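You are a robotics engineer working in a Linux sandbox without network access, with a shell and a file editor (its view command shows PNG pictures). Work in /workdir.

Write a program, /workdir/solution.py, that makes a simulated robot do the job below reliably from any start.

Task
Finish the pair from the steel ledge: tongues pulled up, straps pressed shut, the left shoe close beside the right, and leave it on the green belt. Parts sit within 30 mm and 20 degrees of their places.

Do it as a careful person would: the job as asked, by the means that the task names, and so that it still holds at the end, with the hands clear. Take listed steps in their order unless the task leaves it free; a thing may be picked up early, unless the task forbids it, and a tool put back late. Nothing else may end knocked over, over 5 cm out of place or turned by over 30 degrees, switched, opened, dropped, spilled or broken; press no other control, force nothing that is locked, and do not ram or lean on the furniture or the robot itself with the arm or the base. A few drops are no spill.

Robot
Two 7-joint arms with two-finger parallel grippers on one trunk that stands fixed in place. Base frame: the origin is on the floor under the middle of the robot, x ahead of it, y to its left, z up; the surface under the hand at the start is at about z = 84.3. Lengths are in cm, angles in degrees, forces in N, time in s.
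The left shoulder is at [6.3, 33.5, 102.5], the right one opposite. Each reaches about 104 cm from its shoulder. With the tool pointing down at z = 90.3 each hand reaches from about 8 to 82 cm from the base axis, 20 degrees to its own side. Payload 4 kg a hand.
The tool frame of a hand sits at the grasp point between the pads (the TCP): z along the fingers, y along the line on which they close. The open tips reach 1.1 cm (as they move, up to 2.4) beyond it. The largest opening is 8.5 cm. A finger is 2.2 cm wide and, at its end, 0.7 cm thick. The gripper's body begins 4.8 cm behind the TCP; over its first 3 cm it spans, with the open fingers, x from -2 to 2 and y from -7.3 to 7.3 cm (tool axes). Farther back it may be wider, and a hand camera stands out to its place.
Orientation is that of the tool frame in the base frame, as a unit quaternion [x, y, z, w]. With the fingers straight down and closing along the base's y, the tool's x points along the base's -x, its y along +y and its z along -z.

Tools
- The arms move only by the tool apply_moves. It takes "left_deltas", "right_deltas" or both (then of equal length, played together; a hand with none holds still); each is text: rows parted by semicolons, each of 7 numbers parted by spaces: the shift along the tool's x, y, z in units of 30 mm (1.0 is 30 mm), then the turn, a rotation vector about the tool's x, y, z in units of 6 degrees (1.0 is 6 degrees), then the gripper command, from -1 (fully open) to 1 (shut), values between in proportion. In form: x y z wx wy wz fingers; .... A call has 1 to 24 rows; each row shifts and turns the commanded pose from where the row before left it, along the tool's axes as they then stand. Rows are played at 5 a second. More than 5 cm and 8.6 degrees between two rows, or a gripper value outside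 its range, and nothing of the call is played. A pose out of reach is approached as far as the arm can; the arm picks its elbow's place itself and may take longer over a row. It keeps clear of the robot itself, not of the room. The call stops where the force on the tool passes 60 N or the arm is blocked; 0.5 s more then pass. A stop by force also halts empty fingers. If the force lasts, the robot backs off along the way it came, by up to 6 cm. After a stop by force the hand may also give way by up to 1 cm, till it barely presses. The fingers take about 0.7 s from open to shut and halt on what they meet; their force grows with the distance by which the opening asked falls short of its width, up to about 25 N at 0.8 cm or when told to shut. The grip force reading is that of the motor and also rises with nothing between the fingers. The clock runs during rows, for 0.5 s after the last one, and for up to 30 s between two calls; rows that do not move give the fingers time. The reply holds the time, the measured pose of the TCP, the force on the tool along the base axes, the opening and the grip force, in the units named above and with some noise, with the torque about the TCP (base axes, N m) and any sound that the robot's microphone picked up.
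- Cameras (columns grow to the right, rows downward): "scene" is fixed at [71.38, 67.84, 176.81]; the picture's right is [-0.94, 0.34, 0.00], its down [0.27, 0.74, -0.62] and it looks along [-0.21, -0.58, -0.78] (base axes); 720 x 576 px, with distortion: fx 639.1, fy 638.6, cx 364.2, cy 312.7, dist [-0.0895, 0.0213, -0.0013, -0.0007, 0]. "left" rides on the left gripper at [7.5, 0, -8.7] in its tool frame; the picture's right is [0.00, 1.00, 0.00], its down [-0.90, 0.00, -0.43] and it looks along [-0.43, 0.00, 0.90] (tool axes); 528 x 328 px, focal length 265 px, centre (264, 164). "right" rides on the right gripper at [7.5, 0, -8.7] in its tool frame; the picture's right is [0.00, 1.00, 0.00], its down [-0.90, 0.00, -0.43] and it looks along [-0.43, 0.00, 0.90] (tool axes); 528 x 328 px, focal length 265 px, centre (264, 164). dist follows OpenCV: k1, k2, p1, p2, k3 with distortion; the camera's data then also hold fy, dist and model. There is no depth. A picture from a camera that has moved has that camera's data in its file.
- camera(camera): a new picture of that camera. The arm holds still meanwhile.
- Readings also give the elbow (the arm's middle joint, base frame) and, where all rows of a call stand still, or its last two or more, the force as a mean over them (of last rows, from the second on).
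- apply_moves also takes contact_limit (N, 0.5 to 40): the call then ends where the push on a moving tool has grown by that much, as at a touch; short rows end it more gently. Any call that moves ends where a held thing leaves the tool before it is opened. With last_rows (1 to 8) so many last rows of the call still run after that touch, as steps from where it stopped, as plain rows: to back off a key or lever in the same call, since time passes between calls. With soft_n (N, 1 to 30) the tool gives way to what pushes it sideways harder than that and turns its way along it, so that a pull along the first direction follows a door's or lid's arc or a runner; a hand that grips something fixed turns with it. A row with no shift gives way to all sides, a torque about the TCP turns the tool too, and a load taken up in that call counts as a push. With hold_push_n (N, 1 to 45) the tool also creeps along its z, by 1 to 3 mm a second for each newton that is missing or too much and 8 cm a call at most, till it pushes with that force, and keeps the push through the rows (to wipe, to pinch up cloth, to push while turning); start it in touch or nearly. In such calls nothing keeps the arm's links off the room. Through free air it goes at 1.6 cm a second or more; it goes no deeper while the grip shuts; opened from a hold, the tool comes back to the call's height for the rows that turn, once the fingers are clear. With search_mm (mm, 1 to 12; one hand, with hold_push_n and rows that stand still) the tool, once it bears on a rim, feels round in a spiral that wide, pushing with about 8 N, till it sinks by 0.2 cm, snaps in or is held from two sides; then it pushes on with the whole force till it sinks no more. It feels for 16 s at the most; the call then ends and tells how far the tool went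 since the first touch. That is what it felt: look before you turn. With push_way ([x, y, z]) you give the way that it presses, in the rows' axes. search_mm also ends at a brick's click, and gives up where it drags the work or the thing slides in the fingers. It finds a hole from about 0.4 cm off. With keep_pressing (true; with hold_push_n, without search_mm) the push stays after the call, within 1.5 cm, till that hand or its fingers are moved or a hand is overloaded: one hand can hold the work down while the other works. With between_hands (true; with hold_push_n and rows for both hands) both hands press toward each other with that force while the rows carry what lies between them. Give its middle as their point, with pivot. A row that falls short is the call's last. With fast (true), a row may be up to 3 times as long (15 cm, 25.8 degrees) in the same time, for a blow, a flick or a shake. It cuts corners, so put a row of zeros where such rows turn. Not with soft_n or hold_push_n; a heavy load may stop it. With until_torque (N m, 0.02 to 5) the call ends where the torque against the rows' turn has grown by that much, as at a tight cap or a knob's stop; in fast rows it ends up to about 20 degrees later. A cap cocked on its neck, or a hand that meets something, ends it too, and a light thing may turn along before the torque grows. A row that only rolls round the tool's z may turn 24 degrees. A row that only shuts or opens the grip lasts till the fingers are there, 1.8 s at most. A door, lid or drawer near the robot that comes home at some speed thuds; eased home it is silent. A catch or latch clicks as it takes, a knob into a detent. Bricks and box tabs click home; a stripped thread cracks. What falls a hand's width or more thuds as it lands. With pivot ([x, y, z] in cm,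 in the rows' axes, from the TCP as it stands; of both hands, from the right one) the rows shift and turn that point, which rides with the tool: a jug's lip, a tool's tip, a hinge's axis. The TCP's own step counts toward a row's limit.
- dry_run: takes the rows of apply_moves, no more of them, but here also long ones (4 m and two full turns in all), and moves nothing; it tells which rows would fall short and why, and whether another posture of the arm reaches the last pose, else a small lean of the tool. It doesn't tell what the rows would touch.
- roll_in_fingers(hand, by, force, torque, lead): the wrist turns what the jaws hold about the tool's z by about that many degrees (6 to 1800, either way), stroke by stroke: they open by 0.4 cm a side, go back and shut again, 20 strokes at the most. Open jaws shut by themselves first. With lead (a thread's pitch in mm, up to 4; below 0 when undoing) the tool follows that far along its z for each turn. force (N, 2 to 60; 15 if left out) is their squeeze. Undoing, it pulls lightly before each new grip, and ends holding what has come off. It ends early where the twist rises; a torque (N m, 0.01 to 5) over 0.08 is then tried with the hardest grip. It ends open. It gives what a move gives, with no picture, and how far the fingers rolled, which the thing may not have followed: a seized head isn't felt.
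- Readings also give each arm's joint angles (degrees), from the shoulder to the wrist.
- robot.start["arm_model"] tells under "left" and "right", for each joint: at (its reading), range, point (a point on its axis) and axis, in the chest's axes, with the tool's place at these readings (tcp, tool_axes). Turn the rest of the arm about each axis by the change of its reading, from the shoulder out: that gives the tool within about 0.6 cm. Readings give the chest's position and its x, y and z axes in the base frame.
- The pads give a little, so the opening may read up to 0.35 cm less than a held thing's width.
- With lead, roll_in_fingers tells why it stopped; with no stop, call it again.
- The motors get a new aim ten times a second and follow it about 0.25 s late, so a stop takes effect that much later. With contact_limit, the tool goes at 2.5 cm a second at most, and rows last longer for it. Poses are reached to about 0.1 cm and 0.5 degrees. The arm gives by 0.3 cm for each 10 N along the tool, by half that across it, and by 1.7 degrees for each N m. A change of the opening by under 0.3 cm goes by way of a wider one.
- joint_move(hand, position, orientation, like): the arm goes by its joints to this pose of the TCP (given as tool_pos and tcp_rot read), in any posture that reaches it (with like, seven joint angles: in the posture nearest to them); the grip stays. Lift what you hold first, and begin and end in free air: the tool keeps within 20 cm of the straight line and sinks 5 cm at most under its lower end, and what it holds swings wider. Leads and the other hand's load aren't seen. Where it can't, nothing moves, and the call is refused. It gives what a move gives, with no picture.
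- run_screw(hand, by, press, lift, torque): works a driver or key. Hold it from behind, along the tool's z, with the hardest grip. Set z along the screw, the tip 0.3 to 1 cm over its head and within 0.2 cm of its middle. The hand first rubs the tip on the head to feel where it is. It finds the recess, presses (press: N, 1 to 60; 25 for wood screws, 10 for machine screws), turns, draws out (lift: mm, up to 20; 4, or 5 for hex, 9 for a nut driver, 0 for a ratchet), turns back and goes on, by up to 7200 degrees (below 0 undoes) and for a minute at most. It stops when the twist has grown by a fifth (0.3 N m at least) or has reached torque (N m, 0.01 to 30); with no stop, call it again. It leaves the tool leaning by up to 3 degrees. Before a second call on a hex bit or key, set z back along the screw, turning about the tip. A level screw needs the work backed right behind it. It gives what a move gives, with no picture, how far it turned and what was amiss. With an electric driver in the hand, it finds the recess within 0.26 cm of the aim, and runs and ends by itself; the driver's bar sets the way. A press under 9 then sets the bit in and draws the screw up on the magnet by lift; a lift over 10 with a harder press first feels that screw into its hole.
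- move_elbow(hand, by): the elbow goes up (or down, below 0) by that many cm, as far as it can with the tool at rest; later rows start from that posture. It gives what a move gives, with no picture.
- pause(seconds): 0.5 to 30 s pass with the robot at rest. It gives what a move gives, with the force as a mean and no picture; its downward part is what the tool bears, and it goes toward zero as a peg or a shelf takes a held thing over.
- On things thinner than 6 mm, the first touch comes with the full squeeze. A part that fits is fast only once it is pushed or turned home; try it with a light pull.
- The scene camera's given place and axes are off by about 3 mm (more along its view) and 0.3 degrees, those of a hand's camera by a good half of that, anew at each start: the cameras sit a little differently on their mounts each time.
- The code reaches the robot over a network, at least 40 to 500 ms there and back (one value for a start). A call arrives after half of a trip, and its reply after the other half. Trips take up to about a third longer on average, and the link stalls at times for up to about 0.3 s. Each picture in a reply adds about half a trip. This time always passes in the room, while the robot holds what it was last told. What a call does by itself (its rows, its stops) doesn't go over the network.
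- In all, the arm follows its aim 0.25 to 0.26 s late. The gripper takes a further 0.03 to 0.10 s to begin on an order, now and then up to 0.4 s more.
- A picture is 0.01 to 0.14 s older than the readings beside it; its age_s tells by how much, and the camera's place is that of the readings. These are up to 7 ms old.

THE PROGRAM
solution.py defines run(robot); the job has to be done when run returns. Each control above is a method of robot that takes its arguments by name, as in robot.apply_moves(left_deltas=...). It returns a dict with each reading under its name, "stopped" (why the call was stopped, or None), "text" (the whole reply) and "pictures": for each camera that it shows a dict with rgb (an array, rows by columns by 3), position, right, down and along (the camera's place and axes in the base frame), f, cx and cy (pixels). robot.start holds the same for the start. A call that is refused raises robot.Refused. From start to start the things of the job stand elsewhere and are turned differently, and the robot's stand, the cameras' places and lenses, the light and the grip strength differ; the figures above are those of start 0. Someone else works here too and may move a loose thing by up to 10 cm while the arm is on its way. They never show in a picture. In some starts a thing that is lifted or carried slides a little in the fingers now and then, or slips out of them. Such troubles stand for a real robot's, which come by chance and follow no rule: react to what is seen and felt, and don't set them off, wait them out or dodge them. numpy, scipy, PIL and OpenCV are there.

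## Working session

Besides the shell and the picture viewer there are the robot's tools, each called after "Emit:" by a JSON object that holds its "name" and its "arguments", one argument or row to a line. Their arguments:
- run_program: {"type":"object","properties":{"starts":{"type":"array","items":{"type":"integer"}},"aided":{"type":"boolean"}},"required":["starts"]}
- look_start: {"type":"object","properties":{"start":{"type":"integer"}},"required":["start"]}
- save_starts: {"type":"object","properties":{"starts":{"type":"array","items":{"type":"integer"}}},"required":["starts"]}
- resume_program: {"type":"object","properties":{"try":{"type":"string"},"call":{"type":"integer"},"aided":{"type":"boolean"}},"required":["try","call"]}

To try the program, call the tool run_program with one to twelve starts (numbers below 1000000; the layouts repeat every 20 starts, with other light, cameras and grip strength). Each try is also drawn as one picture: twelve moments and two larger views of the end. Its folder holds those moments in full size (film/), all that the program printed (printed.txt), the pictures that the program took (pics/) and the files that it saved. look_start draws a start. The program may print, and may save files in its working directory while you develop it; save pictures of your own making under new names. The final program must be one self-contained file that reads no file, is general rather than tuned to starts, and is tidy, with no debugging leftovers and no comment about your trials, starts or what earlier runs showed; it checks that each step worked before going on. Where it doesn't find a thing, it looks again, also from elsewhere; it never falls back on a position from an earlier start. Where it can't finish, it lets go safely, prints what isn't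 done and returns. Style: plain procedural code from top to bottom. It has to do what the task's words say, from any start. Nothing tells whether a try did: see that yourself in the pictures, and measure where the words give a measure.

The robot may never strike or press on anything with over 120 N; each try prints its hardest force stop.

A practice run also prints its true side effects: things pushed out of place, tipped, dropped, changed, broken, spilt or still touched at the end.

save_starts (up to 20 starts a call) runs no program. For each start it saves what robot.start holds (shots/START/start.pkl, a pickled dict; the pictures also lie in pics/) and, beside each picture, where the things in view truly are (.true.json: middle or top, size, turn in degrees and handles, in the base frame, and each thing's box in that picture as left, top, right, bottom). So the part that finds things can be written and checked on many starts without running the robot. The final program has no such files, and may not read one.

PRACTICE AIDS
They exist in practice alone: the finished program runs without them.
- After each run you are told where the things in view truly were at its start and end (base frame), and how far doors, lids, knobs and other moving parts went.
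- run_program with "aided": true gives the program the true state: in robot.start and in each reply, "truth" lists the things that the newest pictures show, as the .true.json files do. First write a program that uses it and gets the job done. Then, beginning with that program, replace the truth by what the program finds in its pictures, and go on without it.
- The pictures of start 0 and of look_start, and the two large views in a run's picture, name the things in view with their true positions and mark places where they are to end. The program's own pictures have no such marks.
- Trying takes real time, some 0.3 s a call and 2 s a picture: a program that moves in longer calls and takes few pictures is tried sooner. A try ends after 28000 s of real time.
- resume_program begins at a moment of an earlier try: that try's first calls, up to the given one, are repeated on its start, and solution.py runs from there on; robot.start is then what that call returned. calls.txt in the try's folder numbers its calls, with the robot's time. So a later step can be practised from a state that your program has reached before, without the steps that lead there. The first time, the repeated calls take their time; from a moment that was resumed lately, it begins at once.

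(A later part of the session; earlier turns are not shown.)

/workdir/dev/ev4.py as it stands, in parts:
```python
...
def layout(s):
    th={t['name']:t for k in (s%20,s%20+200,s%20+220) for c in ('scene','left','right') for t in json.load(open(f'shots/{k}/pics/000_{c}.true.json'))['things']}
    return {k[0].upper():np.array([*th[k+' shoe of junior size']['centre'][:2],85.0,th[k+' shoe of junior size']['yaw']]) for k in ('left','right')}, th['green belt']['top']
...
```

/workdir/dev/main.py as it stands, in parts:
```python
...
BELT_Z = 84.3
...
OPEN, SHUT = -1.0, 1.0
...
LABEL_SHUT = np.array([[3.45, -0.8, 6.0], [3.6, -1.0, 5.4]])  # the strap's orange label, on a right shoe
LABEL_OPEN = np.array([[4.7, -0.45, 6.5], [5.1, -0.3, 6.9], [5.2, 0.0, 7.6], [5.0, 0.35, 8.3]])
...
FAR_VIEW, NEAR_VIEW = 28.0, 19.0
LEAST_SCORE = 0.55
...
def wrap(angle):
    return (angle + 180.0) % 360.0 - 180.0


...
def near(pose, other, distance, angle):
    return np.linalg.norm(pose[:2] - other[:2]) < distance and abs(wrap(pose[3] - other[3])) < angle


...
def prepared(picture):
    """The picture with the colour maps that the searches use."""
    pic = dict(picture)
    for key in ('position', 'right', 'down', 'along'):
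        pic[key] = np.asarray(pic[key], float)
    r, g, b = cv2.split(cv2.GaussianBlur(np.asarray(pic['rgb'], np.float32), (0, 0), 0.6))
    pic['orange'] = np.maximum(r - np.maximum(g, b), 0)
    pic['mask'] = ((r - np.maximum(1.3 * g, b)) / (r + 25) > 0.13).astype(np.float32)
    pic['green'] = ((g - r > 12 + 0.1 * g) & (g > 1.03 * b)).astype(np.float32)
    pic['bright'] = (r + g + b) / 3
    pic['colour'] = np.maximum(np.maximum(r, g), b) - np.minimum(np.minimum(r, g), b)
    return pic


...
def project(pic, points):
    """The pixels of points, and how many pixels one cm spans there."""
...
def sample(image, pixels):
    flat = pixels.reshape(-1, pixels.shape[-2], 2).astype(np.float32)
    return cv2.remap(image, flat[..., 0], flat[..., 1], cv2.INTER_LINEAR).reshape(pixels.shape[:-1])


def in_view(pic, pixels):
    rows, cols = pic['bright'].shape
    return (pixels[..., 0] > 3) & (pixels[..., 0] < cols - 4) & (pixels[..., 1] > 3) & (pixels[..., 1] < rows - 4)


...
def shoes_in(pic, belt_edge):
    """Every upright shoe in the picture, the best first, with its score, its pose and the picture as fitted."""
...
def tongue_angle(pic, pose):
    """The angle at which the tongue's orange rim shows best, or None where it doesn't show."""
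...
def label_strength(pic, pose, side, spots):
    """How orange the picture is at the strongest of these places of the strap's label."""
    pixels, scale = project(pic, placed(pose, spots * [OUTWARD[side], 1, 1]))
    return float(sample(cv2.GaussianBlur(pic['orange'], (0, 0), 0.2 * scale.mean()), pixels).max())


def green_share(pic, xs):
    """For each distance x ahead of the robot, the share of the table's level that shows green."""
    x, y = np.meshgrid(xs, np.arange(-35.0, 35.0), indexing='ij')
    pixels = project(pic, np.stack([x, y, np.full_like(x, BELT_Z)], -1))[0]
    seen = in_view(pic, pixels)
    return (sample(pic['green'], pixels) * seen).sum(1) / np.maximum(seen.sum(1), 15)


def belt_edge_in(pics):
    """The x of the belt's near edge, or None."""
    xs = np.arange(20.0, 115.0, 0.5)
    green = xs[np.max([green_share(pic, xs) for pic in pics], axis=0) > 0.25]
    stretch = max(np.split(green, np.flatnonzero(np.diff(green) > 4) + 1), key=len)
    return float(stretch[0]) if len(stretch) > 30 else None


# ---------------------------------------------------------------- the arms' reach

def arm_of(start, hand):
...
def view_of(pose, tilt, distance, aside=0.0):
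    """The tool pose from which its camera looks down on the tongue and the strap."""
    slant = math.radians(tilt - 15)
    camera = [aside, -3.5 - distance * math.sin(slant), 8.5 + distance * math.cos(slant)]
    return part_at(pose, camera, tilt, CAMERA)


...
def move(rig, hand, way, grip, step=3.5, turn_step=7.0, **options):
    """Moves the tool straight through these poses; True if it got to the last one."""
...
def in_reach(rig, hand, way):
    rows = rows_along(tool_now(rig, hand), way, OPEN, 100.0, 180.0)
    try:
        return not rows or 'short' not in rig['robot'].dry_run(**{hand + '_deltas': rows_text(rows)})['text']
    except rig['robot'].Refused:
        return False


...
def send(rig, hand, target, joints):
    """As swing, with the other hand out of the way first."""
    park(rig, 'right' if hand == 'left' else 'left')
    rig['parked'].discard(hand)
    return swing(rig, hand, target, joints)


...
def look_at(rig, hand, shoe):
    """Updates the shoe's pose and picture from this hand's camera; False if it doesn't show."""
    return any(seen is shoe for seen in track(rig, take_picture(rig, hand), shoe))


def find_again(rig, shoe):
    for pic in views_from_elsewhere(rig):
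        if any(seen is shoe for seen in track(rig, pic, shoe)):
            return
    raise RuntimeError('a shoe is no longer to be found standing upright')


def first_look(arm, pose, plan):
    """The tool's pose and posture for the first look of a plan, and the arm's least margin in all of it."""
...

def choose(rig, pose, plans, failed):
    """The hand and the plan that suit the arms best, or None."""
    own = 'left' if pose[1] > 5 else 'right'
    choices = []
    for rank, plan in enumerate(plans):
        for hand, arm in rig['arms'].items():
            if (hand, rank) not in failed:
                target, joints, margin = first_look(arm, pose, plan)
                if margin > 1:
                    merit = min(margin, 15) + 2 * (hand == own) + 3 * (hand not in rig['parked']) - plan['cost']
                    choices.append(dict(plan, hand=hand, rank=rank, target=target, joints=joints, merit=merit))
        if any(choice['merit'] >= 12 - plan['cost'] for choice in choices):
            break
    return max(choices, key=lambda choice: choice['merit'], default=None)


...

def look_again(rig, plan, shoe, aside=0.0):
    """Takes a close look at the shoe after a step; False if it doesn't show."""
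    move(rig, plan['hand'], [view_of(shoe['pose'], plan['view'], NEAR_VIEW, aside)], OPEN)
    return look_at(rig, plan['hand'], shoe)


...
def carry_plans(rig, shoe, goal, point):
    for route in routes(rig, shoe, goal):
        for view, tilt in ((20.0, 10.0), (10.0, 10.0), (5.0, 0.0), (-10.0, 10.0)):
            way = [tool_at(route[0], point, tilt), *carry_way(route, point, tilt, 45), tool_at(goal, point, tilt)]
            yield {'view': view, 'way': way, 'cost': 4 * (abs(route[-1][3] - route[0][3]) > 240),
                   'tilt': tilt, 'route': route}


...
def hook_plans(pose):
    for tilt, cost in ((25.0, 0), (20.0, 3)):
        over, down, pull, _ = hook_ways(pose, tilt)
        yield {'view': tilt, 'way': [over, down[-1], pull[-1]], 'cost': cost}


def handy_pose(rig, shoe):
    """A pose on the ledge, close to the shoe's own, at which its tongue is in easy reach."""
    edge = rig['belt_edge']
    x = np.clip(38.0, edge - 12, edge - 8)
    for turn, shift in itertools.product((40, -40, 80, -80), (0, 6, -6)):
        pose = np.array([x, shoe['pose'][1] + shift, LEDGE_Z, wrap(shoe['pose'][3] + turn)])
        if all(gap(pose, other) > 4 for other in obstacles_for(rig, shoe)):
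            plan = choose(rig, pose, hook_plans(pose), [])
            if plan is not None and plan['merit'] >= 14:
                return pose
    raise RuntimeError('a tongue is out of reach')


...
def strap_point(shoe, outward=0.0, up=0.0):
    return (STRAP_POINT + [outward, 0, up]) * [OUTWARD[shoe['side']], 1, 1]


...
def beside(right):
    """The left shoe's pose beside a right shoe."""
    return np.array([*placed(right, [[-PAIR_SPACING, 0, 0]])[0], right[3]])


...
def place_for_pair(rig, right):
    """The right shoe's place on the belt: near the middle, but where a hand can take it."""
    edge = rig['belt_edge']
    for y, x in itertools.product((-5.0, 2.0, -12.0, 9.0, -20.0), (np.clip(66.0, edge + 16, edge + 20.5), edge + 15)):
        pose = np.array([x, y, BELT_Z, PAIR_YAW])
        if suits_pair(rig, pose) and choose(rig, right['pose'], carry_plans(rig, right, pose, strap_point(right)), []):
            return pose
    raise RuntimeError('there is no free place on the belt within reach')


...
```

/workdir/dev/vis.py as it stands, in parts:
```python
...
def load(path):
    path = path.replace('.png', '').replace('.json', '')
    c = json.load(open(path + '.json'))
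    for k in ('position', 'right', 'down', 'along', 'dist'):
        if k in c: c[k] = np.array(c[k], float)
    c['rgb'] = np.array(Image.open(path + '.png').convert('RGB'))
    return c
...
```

View /tmp/m.png

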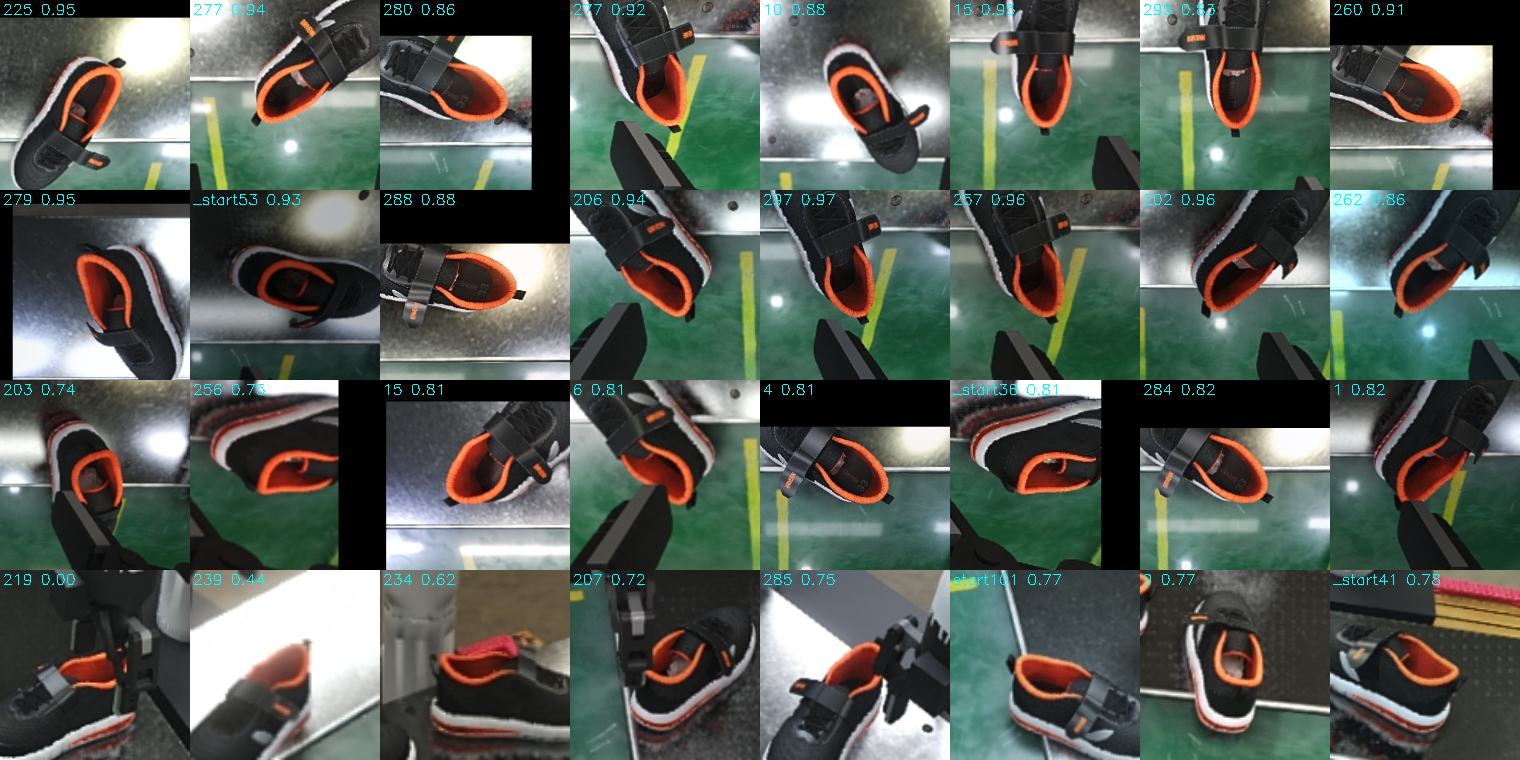

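```bash
cd /workdir && cp dev/main.py dev/main_v2.py && cat > dev/ev5.py <<'EOF'
# hand views from the logs under synthetic lighting, plus the real overexposed ones
import sys, pickle; sys.path.insert(0,'dev')
from vis import load
from data import dataset
import json,glob,os
exec(open(os.environ.get('MAIN','dev/main.py')).read())
USE=LEAST_SCORE; LEAST_SCORE=0.25
E=[r for r in pickle.load(open('/tmp/E.pkl','rb')) if r['k'] in 'LR' and r['cam']!='scene' and r['vis']==1 and abs(r['px'][0]-264)<80 and r['stage']!='start' and r['t']['T'] is not None and r['t']['tilt']<2]
E=E[::int(os.environ.get('EVERY',6))]
COND={'plain':{},'bright':dict(gain=2.2),'washed':dict(gain=1.6,veil=0.08),'dark':dict(gain=0.35,noise=4),'warm':dict(cast=(1.3,1,0.7)),'cool':dict(cast=(0.75,1,1.35)),
      'coolbright':dict(gain=1.8,cast=(0.8,1,1.3),veil=0.03),'warmbright':dict(gain=1.8,cast=(1.25,1,0.75),veil=0.03),'blur':dict(blur=1.3,noise=6)}
def alter(rgb,gain=1,veil=0,cast=(1,1,1),blur=0,noise=0):
    x=(rgb/255.)**2.2
    if blur: x=cv2.GaussianBlur(x,(0,0),blur)
    x=np.clip((x*gain+veil)*np.array(cast),0,1)**(1/2.2)*255
    return np.clip(x+np.random.default_rng(0).normal(0,noise+1e-9,x.shape),0,255).astype(np.uint8)
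def one(a):
    r,c=a; p=load(r['file']); p['rgb']=alter(p['rgb'],**COND[c]); pic=prepared(p); t=r['t']; pose=np.array(t['pose'])
    edge=pose[0]+5 if pose[2]>84.7 else pose[0]-20
    S=shoes_in(pic,edge); m=[s for s in S if near(s['pose'],pose,3,15)]
    out=dict(c=c,file=r['file'],score=m[0]['score'] if m else 0,T=t['T'],S=t['S'],near=r['scale']>11.5,px=r['px'][0]-264,k=r['k'],stage=r['stage'])
    if m:
        s=m[0]; side={'L':'left','R':'right'}[r['k']]; q=s['pose']
        out.update(err=np.linalg.norm((q-pose)[:2]),dyaw=abs(wrap(q[3]-pose[3])),Te=tongue_angle(s['pic'],q),lab=[label_strength(s['pic'],q,sd,sp) for sd,sp in ((side,LABEL_SHUT),(side,LABEL_OPEN),('left' if side=='right' else 'right',LABEL_OPEN))])
    return out
def real(f):
    S=shoes_in(prepared(load(f)),57 if '101' in f else 40.5); return max([s['score'] for s in S],default=0)
if __name__=='__main__':
    from multiprocessing import Pool
    pool=Pool(2); P=lambda v:np.percentile(v,[0,2,10,50,100]).round(2).tolist() if len(v) else None
    print('101',np.round(pool.map(real,sorted(glob.glob('runs/015_start101/pics/*left.png'))[1::25]),2))
    print('104',np.round(pool.map(real,sorted(glob.glob('runs/015_start104/pics/*left.png'))[1:]),2))
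    R=pool.map(one,[(r,c) for c in COND for r in E]); pickle.dump(R,open('/tmp/E5.pkl','wb'))
    for c in COND:
        G=[r for r in R if r['c']==c]; H=[r for r in G if r['score']>USE]; N=[r for r in H if r['near'] and abs(r['px'])<30]
        te=[(-99 if r['Te'] is None else r['Te'])-r['T'] for r in N]
        A=[r for r in H if r['near'] and abs(r['px'])>=30 and r['S'][0] is not None and r['S'][2]<14]; O=[r for r in N if r['stage']=='pull_tongue' and r['S'][2] and r['S'][2]>18]
        print('%-10s'%c,len(G),'miss',len(G)-len(H),'score',P([r['score'] for r in G]),'err %.2f %.1f'%(max(r['err'] for r in H),max(r['dyaw'] for r in H)),'tongue %.0f %.0f'%(min(te),max(te)),
              'shut min %.0f ratio %.2f'%(min(r['lab'][0] for r in A),max(r['lab'][1]/max(r['lab'][0],.1) for r in A)),'side min %.0f'%min(r['lab'][1]-r['lab'][2] for r in O))
EOF
python3 - <<'EOF'
s=open('/workdir/dev/main.py').read()
old="    pic['mask'] = ((r - np.maximum(1.3 * g, b)) / (r + 25) > 0.13).astype(np.float32)\n"
new="""    red = r + 1.3 * np.maximum(r - 195, 0)  # in bright light the camera clips the red first
    pic['mask'] = ((red - np.maximum(1.3 * g, b)) / (red + 25) > 0.13).astype(np.float32)
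"""
assert old in s
open('/workdir/dev/main.py','w').write(s.replace(old,new))
EOF
time MAIN=dev/main_v2.py python3 dev/ev5.py; python3 dev/ev5.py
```

```text
101 [0 0 0]
104 [0.89 0.79 0.76 0.84 0.76 0.77 0.67 0.72 0.85 0.41 0.6  0.85 0.75 0.76
 0.8  0.98 0.53 0.59 0.72 0.89 0.8  0.55 0.75 0.84 0.87 0.94 0.85 0.93]
plain      120 miss 0 score [0.74, 0.77, 0.85, 0.92, 0.98] err 0.38 1.0 tongue -3 2 shut min 19 ratio 0.10 side min 52
bright     120 miss 28 score [0.31, 0.35, 0.45, 0.75, 0.97] err 0.38 2.4 tongue -12 2 shut min 41 ratio 0.12 side min 50
washed     120 miss 40 score [0.0, 0.0, 0.0, 0.67, 0.98] err 0.34 1.0 tongue -5 0 shut min 16 ratio 0.09 side min 49
dark       120 miss 0 score [0.72, 0.76, 0.82, 0.89, 0.97] err 0.40 1.1 tongue -3 2 shut min 12 ratio 0.12 side min 31
warm       120 miss 0 score [0.64, 0.7, 0.77, 0.88, 0.98] err 0.38 0.9 tongue -4 2 shut min 25 ratio 0.23 side min 54
cool       120 miss 10 score [0.0, 0.35, 0.58, 0.81, 0.95] err 0.37 1.1 tongue -4 1 shut min 15 ratio 0.00 side min 35
coolbright 120 miss 38 score [0.0, 0.0, 0.0, 0.7, 0.96] err 0.56 3.8 tongue -5 0 shut min 5 ratio 0.00 side min 41
warmbright 120 miss 18 score [0.0, 0.38, 0.49, 0.8, 0.97] err 0.40 1.1 tongue -8 2 shut min 33 ratio 0.25 side min 50
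blur       120 miss 2 score [0.46, 0.57, 0.69, 0.81, 0.93] err 0.44 1.6 tongue -4 1 shut min 30 ratio 0.11 side min 45
101 [0.85 0.86 0.88]
104 [0.94 0.88 0.93 0.95 0.83 0.85 0.95 0.88 0.85 0.91 0.93 0.91 0.9  0.96
 0.85 0.98 0.91 0.92 0.92 0.93 0.88 0.92 0.95 0.86 0.93 0.97 0.88 0.93]
plain      120 miss 0 score [0.77, 0.79, 0.85, 0.92, 0.98] err 0.38 1.0 tongue -3 2 shut min 19 ratio 0.10 side min 52
bright     120 miss 0 score [0.59, 0.65, 0.76, 0.87, 0.97] err 0.41 3.2 tongue -9 3 shut min 38 ratio 0.12 side min 51
washed     120 miss 0 score [0.62, 0.74, 0.8, 0.88, 0.98] err 0.39 2.5 tongue -6 3 shut min 17 ratio 0.09 side min 49
dark       120 miss 0 score [0.72, 0.76, 0.82, 0.89, 0.97] err 0.40 1.1 tongue -3 2 shut min 12 ratio 0.12 side min 31
warm       120 miss 0 score [0.65, 0.7, 0.77, 0.88, 0.98] err 0.38 0.9 tongue -4 2 shut min 25 ratio 0.23 side min 54
cool       120 miss 5 score [0.0, 0.48, 0.72, 0.84, 0.95] err 0.37 1.3 tongue -4 1 shut min 15 ratio 0.00 side min 35
coolbright 120 miss 0 score [0.56, 0.75, 0.79, 0.89, 0.98] err 0.36 2.6 tongue -6 0 shut min 14 ratio 0.00 side min 44
warmbright 120 miss 0 score [0.63, 0.69, 0.76, 0.87, 0.97] err 0.41 2.6 tongue -8 5 shut min 33 ratio 0.25 side min 51
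blur       120 miss 1 score [0.5, 0.68, 0.72, 0.82, 0.94] err 0.44 1.6 tongue -4 1 shut min 29 ratio 0.11 side min 45
real	1m31.862s
user	2m46.426s
sys	0m10.976s
```

```bash
cd /workdir && sed 's/np.maximum(1.3 \* g, b)) \/ (red/np.maximum(1.2 * g, b)) \/ (red/; s/red = r + 1.3 \*/red = r + 1.0 */' dev/main.py > /tmp/main_b.py && MAIN=/tmp/main_b.py python3 dev/ev5.py; echo; python3 dev/ev4.py;  MAIN=/tmp/main_b.py python3 dev/ev4.py
```

```text
101 [0.85 0.86 0.88]
104 [0.94 0.88 0.92 0.95 0.83 0.85 0.95 0.88 0.85 0.91 0.93 0.91 0.9  0.96
 0.88 0.98 0.9  0.92 0.92 0.93 0.88 0.92 0.95 0.87 0.93 0.97 0.88 0.93]
plain      120 miss 0 score [0.78, 0.83, 0.86, 0.92, 0.98] err 0.38 1.0 tongue -3 2 shut min 19 ratio 0.10 side min 52
bright     120 miss 0 score [0.61, 0.71, 0.76, 0.87, 0.97] err 0.41 3.3 tongue -9 3 shut min 38 ratio 0.12 side min 51
washed     120 miss 0 score [0.67, 0.75, 0.81, 0.88, 0.97] err 0.39 1.2 tongue -6 3 shut min 17 ratio 0.09 side min 49
dark       120 miss 0 score [0.77, 0.78, 0.83, 0.89, 0.97] err 0.40 1.2 tongue -3 2 shut min 12 ratio 0.11 side min 32
warm       120 miss 0 score [0.64, 0.7, 0.76, 0.88, 0.98] err 0.38 0.9 tongue -4 2 shut min 25 ratio 0.23 side min 53
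cool       120 miss 0 score [0.61, 0.69, 0.75, 0.86, 0.95] err 0.37 1.2 tongue -4 1 shut min 15 ratio 0.00 side min 35
coolbright 120 miss 0 score [0.65, 0.77, 0.81, 0.9, 0.98] err 0.36 2.5 tongue -6 0 shut min 14 ratio 0.00 side min 44
warmbright 120 miss 0 score [0.68, 0.72, 0.77, 0.88, 0.97] err 0.41 1.4 tongue -8 4 shut min 33 ratio 0.25 side min 51
blur       120 miss 0 score [0.64, 0.68, 0.73, 0.82, 0.94] err 0.40 1.6 tongue -5 1 shut min 32 ratio 0.11 side min 43

edge none 0 [-0.5  -0.5  -0.38  0.    0.5   2.5   5.5 ] [('shots/246', 3.5), ('shots/278', 4.5), ('shots/287', 5.5), ('runs/011_start37', 3.5)]
scene 288 [0.   0.71 0.84 0.9  0.93 0.97 0.99] below use 2
    [('/219_scene', 'R', 0.0), ('/239_scene', 'L', 0.45), ('/234_scene', 'L', 0.62), ('/207_scene', 'R', 0.72), ('/285_scene', 'R', 0.75), ('011_start53_scene', 'R', 0.8), ('/230_scene', 'L', 0.81), ('011_start35_scene', 'R', 0.82)]
hand 256 [0.74 0.81 0.83 0.92 0.95 0.98 0.99] below use 0
    [('/203_right', 'R', 0.74), ('/256_right', 'L', 0.75), ('/15_left', 'R', 0.81), ('/6_left', 'R', 0.81), ('011_start36_right', 'L', 0.81), ('/4_left', 'L', 0.81), ('/284_left', 'L', 0.82), ('/1_right', 'R', 0.82)]
false [('/214_scene.png', 0.49, [42.0, 24.0, 85.0, -48.0]), ('/292_scene.png', 0.47, [27.0, 41.0, 85.0, -6.0]), ('/3_scene.png', 0.44, [29.0, 30.0, 85.0, 92.0]), ('/252_scene.png', 0.42, [46.0, 25.0, 85.0, 59.0]), ('/297_scene.png', 0.4, [47.0, 13.0, 85.0, 32.0]), ('/212_scene.png', 0.4, [54.0, 29.0, 85.0, -34.0])]
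edge none 0 [-0.5  -0.5  -0.38  0.    0.5   2.5   5.5 ] [('shots/246', 3.5), ('shots/278', 4.5), ('shots/287', 5.5), ('runs/011_start37', 3.5)]
scene 288 [0.   0.75 0.84 0.9  0.93 0.98 0.99] below use 2
    [('/219_scene', 'R', 0.0), ('/234_scene', 'L', 0.0), ('/207_scene', 'R', 0.73), ('/285_scene', 'R', 0.75), ('011_start53_scene', 'R', 0.78), ('/230_scene', 'L', 0.81), ('011_start35_scene', 'R', 0.81), ('/212_scene', 'L', 0.82)]
hand 256 [0.73 0.81 0.83 0.92 0.95 0.98 0.99] below use 0
    [('/203_right', 'R', 0.73), ('/256_right', 'L', 0.73), ('/229_right', 'R', 0.8), ('/15_left', 'R', 0.81), ('011_start36_right', 'L', 0.81), ('/4_left', 'L', 0.81), ('/6_left', 'R', 0.81), ('/284_left', 'L', 0.82)]
false [('/214_scene.png', 0.5, [42.0, 24.0, 85.0, -48.0]), ('/292_scene.png', 0.47, [27.0, 41.0, 85.0, -6.0]), ('015_start109_scene.png', 0.44, [43.0, 8.0, 85.0, 175.0]), ('010_start27_scene.png', 0.44, [22.0, 54.0, 85.0, -4.0]), ('/282_scene.png', 0.43, [49.0, -12.0, 85.0, 25.0]), ('/252_scene.png', 0.43, [46.0, 25.0, 85.0, 60.0])]
```

```bash
cd /workdir && sed -i 's/np.maximum(1.3 \* g, b)) \/ (red/np.maximum(1.2 * g, b)) \/ (red/; s/red = r + 1.3 \* np/red = r + np/' dev/main.py && sed -n 80,94p dev/main.py && python3 - <<'EOF'
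import sys; sys.path.insert(0,'dev')
from vis import load
exec(open('dev/main.py').read())
rows=[]
for s in (246,278,287):
    t=[]
    for c in ('scene','left','right'):
        p=prepared(load(f'shots/{s}/pics/000_{c}.png')); im=np.asarray(p['rgb']).copy()
        e=cv2.morphologyEx(p['green'],cv2.MORPH_GRADIENT,np.ones((2,2)))>0; im[e]=(255,0,255)
        t.append(cv2.resize(im,(int(im.shape[1]*300/im.shape[0]),300)))
        xs=np.arange(38,66,1.0); print(s,c,belt_edge_in([p]),(green_share(p,xs)*10).round().astype(int))
    rows.append(np.hstack(t))
cv2.imwrite('/tmp/m.png',np.vstack(rows)[...,::-1])
EOF
```

```text
# ---------------------------------------------------------------- pictures

def prepared(picture):
    """The picture with the colour maps that the searches use."""
    pic = dict(picture)
    for key in ('position', 'right', 'down', 'along'):
        pic[key] = np.asarray(pic[key], float)
    r, g, b = cv2.split(cv2.GaussianBlur(np.asarray(pic['rgb'], np.float32), (0, 0), 0.6))
    pic['orange'] = np.maximum(r - np.maximum(g, b), 0)
    red = r + np.maximum(r - 195, 0)  # in bright light the camera clips the red first
    pic['mask'] = ((red - np.maximum(1.2 * g, b)) / (red + 25) > 0.13).astype(np.float32)
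    pic['green'] = ((g - r > 12 + 0.1 * g) & (g > 1.03 * b)).astype(np.float32)
    pic['bright'] = (r + g + b) / 3
    pic['colour'] = np.maximum(np.maximum(r, g), b) - np.minimum(np.minimum(r, g), b)
246 scene 48.5 [ 0  0  0  0  0  0  0  1  1  1  2  5  6  7  8  9  9 10 10 10 10 10 10 10
 10 10 10 10]
246 left 51.0 [ 0  0  0  0  0  0  0  0  0  0  0  0  0  3  4  4  4  5  5  7  9 10 10  9
  9  9  9  9]
246 right 52.0 [0 0 0 0 0 0 0 0 0 0 0 0 0 0 3 4 6 7 9 8 8 8 8 8 8 8 8 8]
278 scene None [0 0 0 0 0 0 0 0 0 0 0 0 0 2 2 2 3 3 3 3 3 3 3 3 4 4 3 3]
278 left 49.5 [0 0 0 0 0 0 0 0 0 0 1 2 4 5 6 7 9 9 9 9 9 8 8 8 8 8 8 8]
278 right 51.5 [0 0 0 0 0 0 0 0 0 0 0 0 1 2 6 6 9 9 9 9 9 9 9 9 9 9 8 8]
287 scene 46.0 [0 0 0 0 0 0 1 1 3 4 7 8 8 8 8 8 8 8 8 8 8 8 8 8 7 6 6 5]
287 left 48.0 [ 0  0  0  0  0  0  0  0  0  1  3  6  7  8  9  9  8  9  9 10 10  9  9  9
  9  8  8  8]
287 right 45.5 [0 0 0 0 0 1 1 2 5 7 8 9 9 9 9 9 9 9 9 9 8 8 8 8 8 8 8 8]
```

View /tmp/m.png

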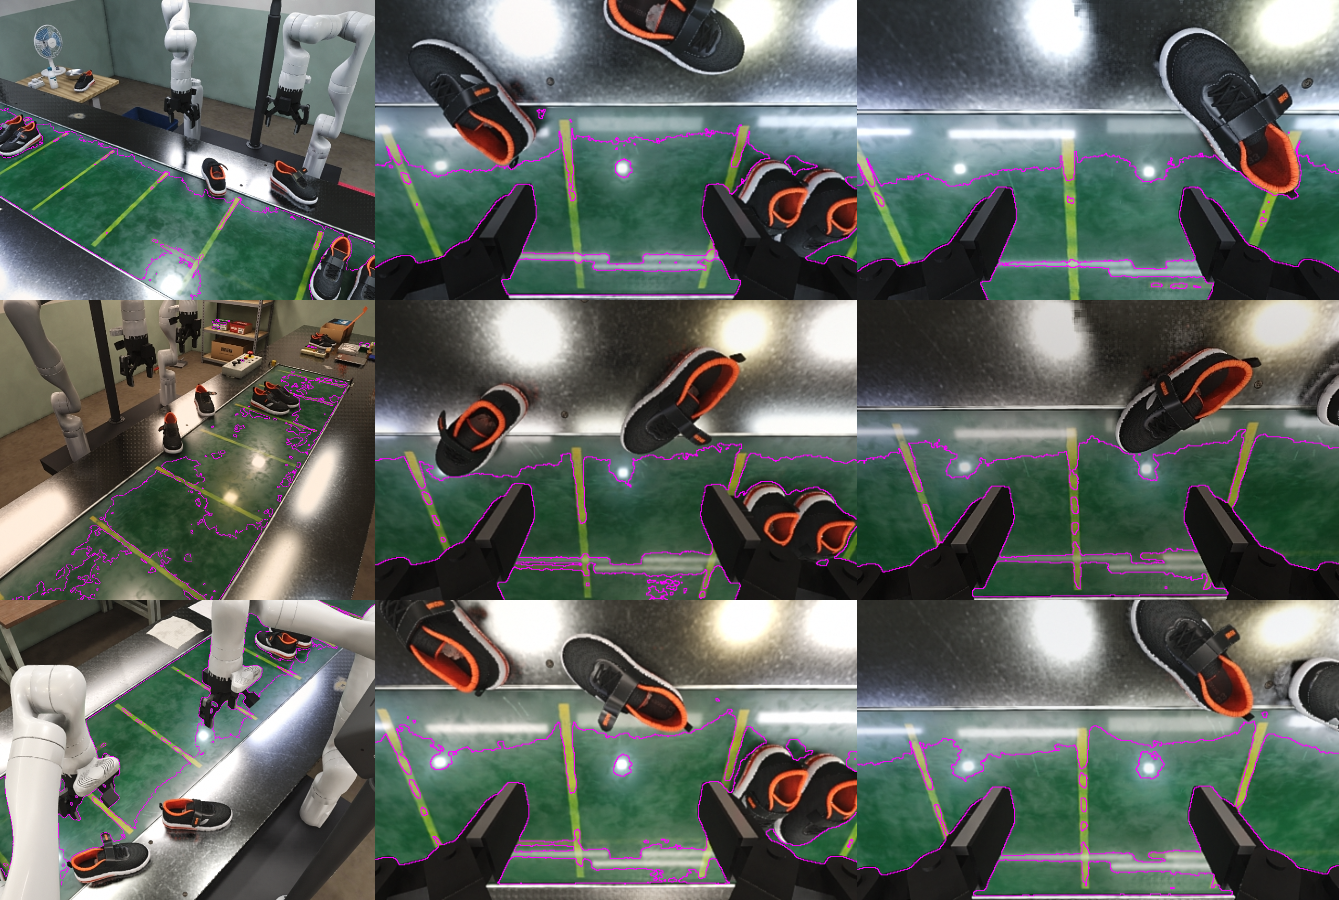

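```bash
cd /workdir && cat > dev/ev6.py <<'EOF'
import sys; sys.path.insert(0,'dev')
import ev4
from ev4 import *
from ev5 import alter
D=sorted(glob.glob('shots/*'))+sorted(glob.glob('runs/01[015]*'))
V={'old':lambda r,g,b:(g-r>12+0.1*g)&(g>1.03*b)}
for a,k in ((4,0.03),(6,0.03),(4,0.05),(6,0.05),(8,0.05)):
    V['%d+%.2f'%(a,k)]=lambda r,g,b,a=a,k=k:(g-(r+b)/2>a+k*g)&(g>r)&(g>b)
def one(d):
    s=int(d.split('start')[1] if 'start' in d else d.split('/')[1]); b0=layout(s)[1][0]-25; out={}
    for cn,cast in (('plain',(1,1,1)),('greenish',(0.94,1.06,0.94)),('pinkish',(1.06,0.94,1.06))):
        pics=[load(d+'/pics/000_%s.png'%c) for c in ('scene','left','right')]
        for p in pics:
            if cn!='plain': p['rgb']=alter(p['rgb'],cast=cast)
        pics=[prepared(p) for p in pics]; ch=[cv2.split(cv2.GaussianBlur(np.asarray(p['rgb'],np.float32),(0,0),0.6)) for p in pics]
        for n,f in V.items():
            for p,c in zip(pics,ch): p['green']=f(*c).astype(np.float32)
            e=belt_edge_in(pics); out[cn,n]=99 if e is None else e-b0
    return out
from multiprocessing import Pool
R=Pool(2).map(one,D)
for k in R[0]: print(k,np.percentile([r[k] for r in R],[0,1,5,50,95,99,100]).round(1))
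EOF
python3 dev/ev6.py
```

```text
('plain', 'old') [-0.5 -0.5 -0.4  0.5  2.5  4.1  5.5]
('plain', '4+0.03') [-6.  -4.8 -1.   0.   0.5  1.   1.5]
('plain', '6+0.03') [-3.5 -1.  -1.   0.   0.5  1.   1.5]
('plain', '4+0.05') [-1.  -1.  -1.   0.   0.5  1.   1.5]
('plain', '6+0.05') [-1.  -1.  -0.5  0.   1.   1.5  1.5]
('plain', '8+0.05') [-1.  -0.5 -0.5  0.5  1.5  2.5  4.5]
('greenish', 'old') [-2.5 -0.8 -0.5  0.   1.   2.3  4.5]
('greenish', '4+0.03') [-35.  -33.2 -26.9 -20.   -3.   -0.7   0. ]
('greenish', '6+0.03') [-29.  -26.  -25.4  -6.2  -0.5   0.    0. ]
('greenish', '4+0.05') [-27. -26. -25.  -3.   0.   0.   0.]
('greenish', '6+0.05') [-25.5 -25.5 -12.5  -0.5   0.    0.5   0.5]
('greenish', '8+0.05') [-20.   -7.   -3.1   0.    0.5   1.    1. ]
('pinkish', 'old') [-0.5 -0.5  0.   2.   5.4  6.8  9.5]
('pinkish', '4+0.03') [-1.  -1.  -0.5  0.   2.5  4.5  4.5]
('pinkish', '6+0.03') [-1.  -0.5 -0.5  0.5  2.9  4.5  5. ]
('pinkish', '4+0.05') [-1.  -1.  -0.5  0.   2.9  4.5  5. ]
('pinkish', '6+0.05') [-0.5 -0.5 -0.5  0.5  3.   5.   6.5]
('pinkish', '8+0.05') [-0.5 -0.5  0.   1.   4.   5.5  7. ]
```

```bash
cd /workdir && python3 - <<'EOF'
import pickle
exec(open('dev/main.py').read())
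st=pickle.load(open('shots/0/start.pkl','rb'))
for edge in (55,57,58,59,60,61,62,64):
    rig={'arms':{h:arm_of(st,h) for h in ('left','right')},'parked':{'left','right'},'belt_edge':edge,'others':[]}
    l,r={'pose':np.array([42,33,85,145.]),'side':'left'},{'pose':np.array([48.4,9.6,85,57.]),'side':'right'}; rig['pair']=[l,r]
    try:
        g=place_for_pair(rig,r); r['pose']=g; c=choose(rig,l['pose'],carry_plans(rig,l,beside(g),strap_point(l)),[]); print(edge,g,c and (c['hand'],round(c['merit'])))
    except RuntimeError as e: print(edge,e)
EOF
```

```text
55 [ 71.   -5.   84.3 -90. ] ('left', 14)
57 [ 73.   -5.   84.3 -90. ] ('left', 14)
58 [ 74.   -5.   84.3 -90. ] ('left', 14)
59 [ 75.   -5.   84.3 -90. ] ('left', 14)
60 [ 76.   -5.   84.3 -90. ] ('left', 14)
61 [ 76.   -5.   84.3 -90. ] ('left', 14)
62 [ 77.    9.   84.3 -90. ] ('left', 14)
64 there is no free place on the belt within reach
```

```bash
cd /workdir && cp dev/main.py dev/main_v3.py && python3 - <<'EOF'
s=open('dev/main.py').read()
s=s.replace("    pic['green'] = ((g - r > 12 + 0.1 * g) & (g > 1.03 * b)).astype(np.float32)\n","    pic['green'] = (g - (r + b) / 2) / (g + 25)\n")
old=s[s.index('def green_share('):s.index('# ---------------------------------------------------------------- the arms')]
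new='''def greenness(pic, xs):
    """For each distance x ahead of the robot, how green the table's level shows; 0 where it is out of view."""
    x, y = np.meshgrid(xs, np.arange(-35.0, 35.0), indexing='ij')
    pixels = project(pic, np.stack([x, y, np.full_like(x, BELT_Z)], -1))[0]
    rows = zip(sample(pic['green'], pixels), in_view(pic, pixels))
    return np.array([np.percentile(row[seen], 65) if seen.sum() > 15 else 0.0 for row, seen in rows])


def belt_edge_in(pics):
    """The x of the belt's near edge, or None. Sheen pales the belt there, so it is traced back from the deep green."""
    xs = np.arange(10.0, 115.0, 0.5)
    green = np.array([greenness(pic, xs) for pic in pics])
    deep = np.flatnonzero((green.max(0) > DEEP) & (xs > 25))
    stretch = max(np.split(deep, np.flatnonzero(np.diff(deep) > 8) + 1), key=len)
    if len(stretch) < 30:
        return None
    first = stretch[0]
    steel = np.median(green[:, first - 30:first - 20], axis=1)
    pale = (green - steel[:, None]).max(0) > PALE
    return float(next((xs[k] for k in range(first, first - 20, -1) if not pale[k - 1]), xs[first]))


'''
open('/tmp/main_c.py','w').write(s.replace(old,new))
EOF
cat > dev/ev6.py <<'EOF'
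import sys; sys.path.insert(0,'dev')
import ev4
from ev4 import *
from ev5 import alter
D=sorted(glob.glob('shots/*'))+sorted(glob.glob('runs/01[015]*'))
def one(d):
    s=int(d.split('start')[1] if 'start' in d else d.split('/')[1]); b0=layout(s)[1][0]-25; out={}
    for cn,cast in (('plain',(1,1,1)),('greenish',(0.94,1.06,0.94)),('pinkish',(1.06,0.94,1.06))):
        pics=[load(d+'/pics/000_%s.png'%c) for c in ('scene','left','right')]
        for p in pics:
            if cn!='plain': p['rgb']=alter(p['rgb'],cast=cast)
        pics=[prepared(p) for p in pics]
        for dp,pl in ((0.13,0.05),(0.16,0.05),(0.16,0.065),(0.16,0.08)):
            ev4.DEEP,ev4.PALE=dp,pl
            e=belt_edge_in(pics); out[cn,dp,pl]=99 if e is None else e-b0
    return out
from multiprocessing import Pool
R=Pool(2).map(one,D)
for k in R[0]: print(k,np.percentile([r[k] for r in R],[0,1,5,50,95,99,100]).round(1))
EOF
time MAIN=/tmp/main_c.py python3 dev/ev6.py
```

```text
('plain', 0.13, 0.05) [-3.5 -1.3 -1.   0.   0.5  0.5  1. ]
('plain', 0.16, 0.05) [-3.5 -1.3 -1.   0.   0.5  3.2 10.5]
('plain', 0.16, 0.065) [-1.5 -1.  -0.5  0.   0.5  4.2  8.5]
('plain', 0.16, 0.08) [-1.  -1.  -0.5  0.   1.   5.3  8.5]
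('greenish', 0.13, 0.05) [-9.5 -9.5 -8.9  0.   0.5  0.5  1. ]
('greenish', 0.16, 0.05) [-9.5 -9.5 -8.5  0.   0.5  1.3  2. ]
('greenish', 0.16, 0.065) [-9.  -8.3 -6.4  0.   0.9  1.8  5.5]
('greenish', 0.16, 0.08) [-1.  -1.  -0.5  0.   1.4  3.9  6. ]
('pinkish', 0.13, 0.05) [-1.5 -1.  -1.   0.   0.5  3.9 10.5]
('pinkish', 0.16, 0.05) [-1.5 -1.  -1.   0.   0.5  3.9 11.5]
('pinkish', 0.16, 0.065) [-1.5 -1.  -0.9  0.   0.5  5.1 11.5]
('pinkish', 0.16, 0.08) [-1.5 -1.  -0.5  0.   1.4  5.6  8.5]
real	1m20.416s
user	2m27.156s
sys	0m5.419s
```

```bash
cd /workdir && python3 - <<'EOF'
s=open('/tmp/main_c.py').read()
s=s.replace("how green the table's level shows; 0 where it is out of view.","how green the table's level shows; nan where it is out of view.")
s=s.replace("if seen.sum() > 15 else 0.0 for","if seen.sum() > 15 else np.nan for")
s=s.replace("np.flatnonzero((green.max(0) > DEEP) & (xs > 25))","np.flatnonzero((green > DEEP).any(0) & (xs > 25))")
s=s.replace("pale = (green - steel[:, None]).max(0) > PALE","pale = (green > steel[:, None] + PALE).any(0)")
open('/tmp/main_c.py','w').write(s)
EOF
sed -i 's/for dp,pl in (.*):/for dp,pl in ((0.11,0.05),(0.11,0.065),(0.13,0.05),(0.13,0.065),(0.13,0.08)):/' dev/ev6.py; MAIN=/tmp/main_c.py python3 dev/ev6.py
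```

```text
('plain', 0.11, 0.05) [-1.5 -1.  -1.   0.   0.5  1.   1.5]
('plain', 0.11, 0.065) [-1.5 -1.  -0.9  0.   1.   2.5  5.5]
('plain', 0.13, 0.05) [-1.5 -1.  -1.   0.   0.5  1.   1. ]
('plain', 0.13, 0.065) [-1.5 -1.  -0.9  0.   1.   2.5  5.5]
('plain', 0.13, 0.08) [-1.  -1.  -0.5  0.   1.   4.1  6. ]
('greenish', 0.11, 0.05) [-20.   -1.3  -1.    0.    0.5   0.5   1. ]
('greenish', 0.11, 0.065) [-20.   -1.   -1.    0.    0.5   1.3   2. ]
('greenish', 0.13, 0.05) [-1.5 -1.  -1.   0.   0.5  0.5  1. ]
('greenish', 0.13, 0.065) [-1.  -1.  -0.5  0.   0.5  1.8  4. ]
('greenish', 0.13, 0.08) [-1.  -1.  -0.5  0.   1.   2.5  4.5]
('pinkish', 0.11, 0.05) [-1.5 -1.  -1.   0.   0.5  3.9  9.5]
('pinkish', 0.11, 0.065) [-1.5 -1.  -0.9  0.   1.   5.1  9.5]
('pinkish', 0.13, 0.05) [-1.5 -1.  -1.   0.   0.5  3.9 10.5]
('pinkish', 0.13, 0.065) [-1.5 -1.  -0.9  0.   0.9  5.1 10.5]
('pinkish', 0.13, 0.08) [-1.5 -1.  -0.5  0.   1.9  5.6  8.5]
```

```bash
cd /workdir && python3 - <<'EOF'
s=open('/tmp/main_c.py').read()
s=s.replace('green > DEEP','green > 0.13').replace('+ PALE','+ 0.05')
s=s.replace('''"""The x of the belt's near edge, or None. Sheen pales the belt there, so it is traced back from the deep green."""''',
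            '''"""The x of the belt's near edge, or None. Sheen may pale the edge, so it is traced back from the deep green."""''')
s=s.replace("(np.clip(66.0, edge + 16, edge + 20.5), edge + 15)","(np.clip(66.0, edge + 17, edge + 20.5), edge + 15)")
old=s[s.index('def choose('):s.index('def look_again(')]
new='''def choose(rig, pose, plans, failed=()):
    """The hand and the plan that suit the arms best, or None. What failed once comes last; twice, not at all."""
    own = 'left' if pose[1] > 5 else 'right'
    choices = []
    for rank, plan in enumerate(plans):
        for hand, arm in rig['arms'].items():
            strikes = failed.count((hand, rank))
            target, joints, margin = first_look(arm, pose, plan)
            if margin > 1 and strikes < 2:
                merit = min(margin, 15) + 2 * (hand == own) + 3 * (hand not in rig['parked'])
                choices.append(dict(plan, hand=hand, rank=rank, target=target, joints=joints,
                                    merit=merit - plan['cost'] - 20 * strikes))
        if any(choice['merit'] >= 12 - plan['cost'] for choice in choices):
            break
    return max(choices, key=lambda choice: choice['merit'], default=None)


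def close_in(rig, shoe, plan):
    """Looks at the shoe from afar, then from close by; True if it stands as planned and the plan is in reach."""
    hand, planned = plan['hand'], shoe['pose']
    if not send(rig, hand, plan['target'], plan['joints']):
        return False
    if not look_at(rig, hand, shoe):
        find_again(rig, shoe)
        return False
    seen = shoe['pose']
    return (near(seen, planned, 3, 10) and move(rig, hand, [view_of(seen, plan['view'], NEAR_VIEW)], OPEN) and
            in_reach(rig, hand, plan['way']) and look_at(rig, hand, shoe) and near(shoe['pose'], seen, 1.5, 5))


def approach(rig, shoe, plans_for):
    """Brings a hand over the shoe and takes a close look at it; returns the chosen plan, or None.

    plans_for(pose) yields the ways to do the next step, the best first. Each holds the tool's tilt for the
    close look (view), the tool's poses after it (way) and how much worse it is than the best (cost).
    """
    failed = []
    for _ in range(10):
        planned = shoe['pose']
        plan = choose(rig, planned, plans_for(planned), failed)
        if plan is None or close_in(rig, shoe, plan):
            return plan
        failed = failed + [(plan['hand'], plan['rank'])] if near(shoe['pose'], planned, 3, 10) else []
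    return None


'''
s=s.replace(old,new)
s=s.replace("choose(rig, pose, hook_plans(pose), [])","choose(rig, pose, hook_plans(pose))")
s=s.replace("carry_plans(rig, right, pose, strap_point(right)), [])","carry_plans(rig, right, pose, strap_point(right)))")
open('dev/main.py','w').write(s)
EOF
awk 'length>120' dev/main.py; grep -n "\['pose'\]\[.*\] *[-+]\?= \|pose\[.\] = " dev/main.py; cat dev/main.py dev/harness.py > solution.py; python3 dev/ev4.py | cut -c1-300
```

```text
223:            pose[2] = floor_under(pose[0], belt_edge)
edge none 0 [-1.5 -1.  -1.  -0.5  0.   0.5  1. ] []
scene 288 [0.   0.75 0.84 0.9  0.93 0.98 0.99] below use 2
    [('/219_scene', 'R', 0.0), ('/234_scene', 'L', 0.0), ('/207_scene', 'R', 0.73), ('/285_scene', 'R', 0.75), ('011_start53_scene', 'R', 0.78), ('/230_scene', 'L', 0.81), ('011_start35_scene', 'R', 0.81), ('/212_scene', 'L', 0.82)]
hand 256 [0.73 0.81 0.83 0.92 0.95 0.98 0.99] below use 0
    [('/203_right', 'R', 0.73), ('/256_right', 'L', 0.73), ('/229_right', 'R', 0.8), ('/15_left', 'R', 0.81), ('011_start36_right', 'L', 0.81), ('/4_left', 'L', 0.81), ('/6_left', 'R', 0.81), ('/284_left', 'L', 0.82)]
false [('/214_scene.png', 0.5, [42.0, 24.0, 85.0, -48.0]), ('/292_scene.png', 0.47, [27.0, 41.0, 85.0, -6.0]), ('015_start109_scene.png', 0.44, [43.0, 8.0, 85.0, 175.0]), ('010_start27_scene.png', 0.44, [22.0, 54.0, 85.0, -4.0]), ('/282_scene.png', 0.43, [49.0, -12.0, 85.0, 25.0]), ('/252_scene.png'
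```

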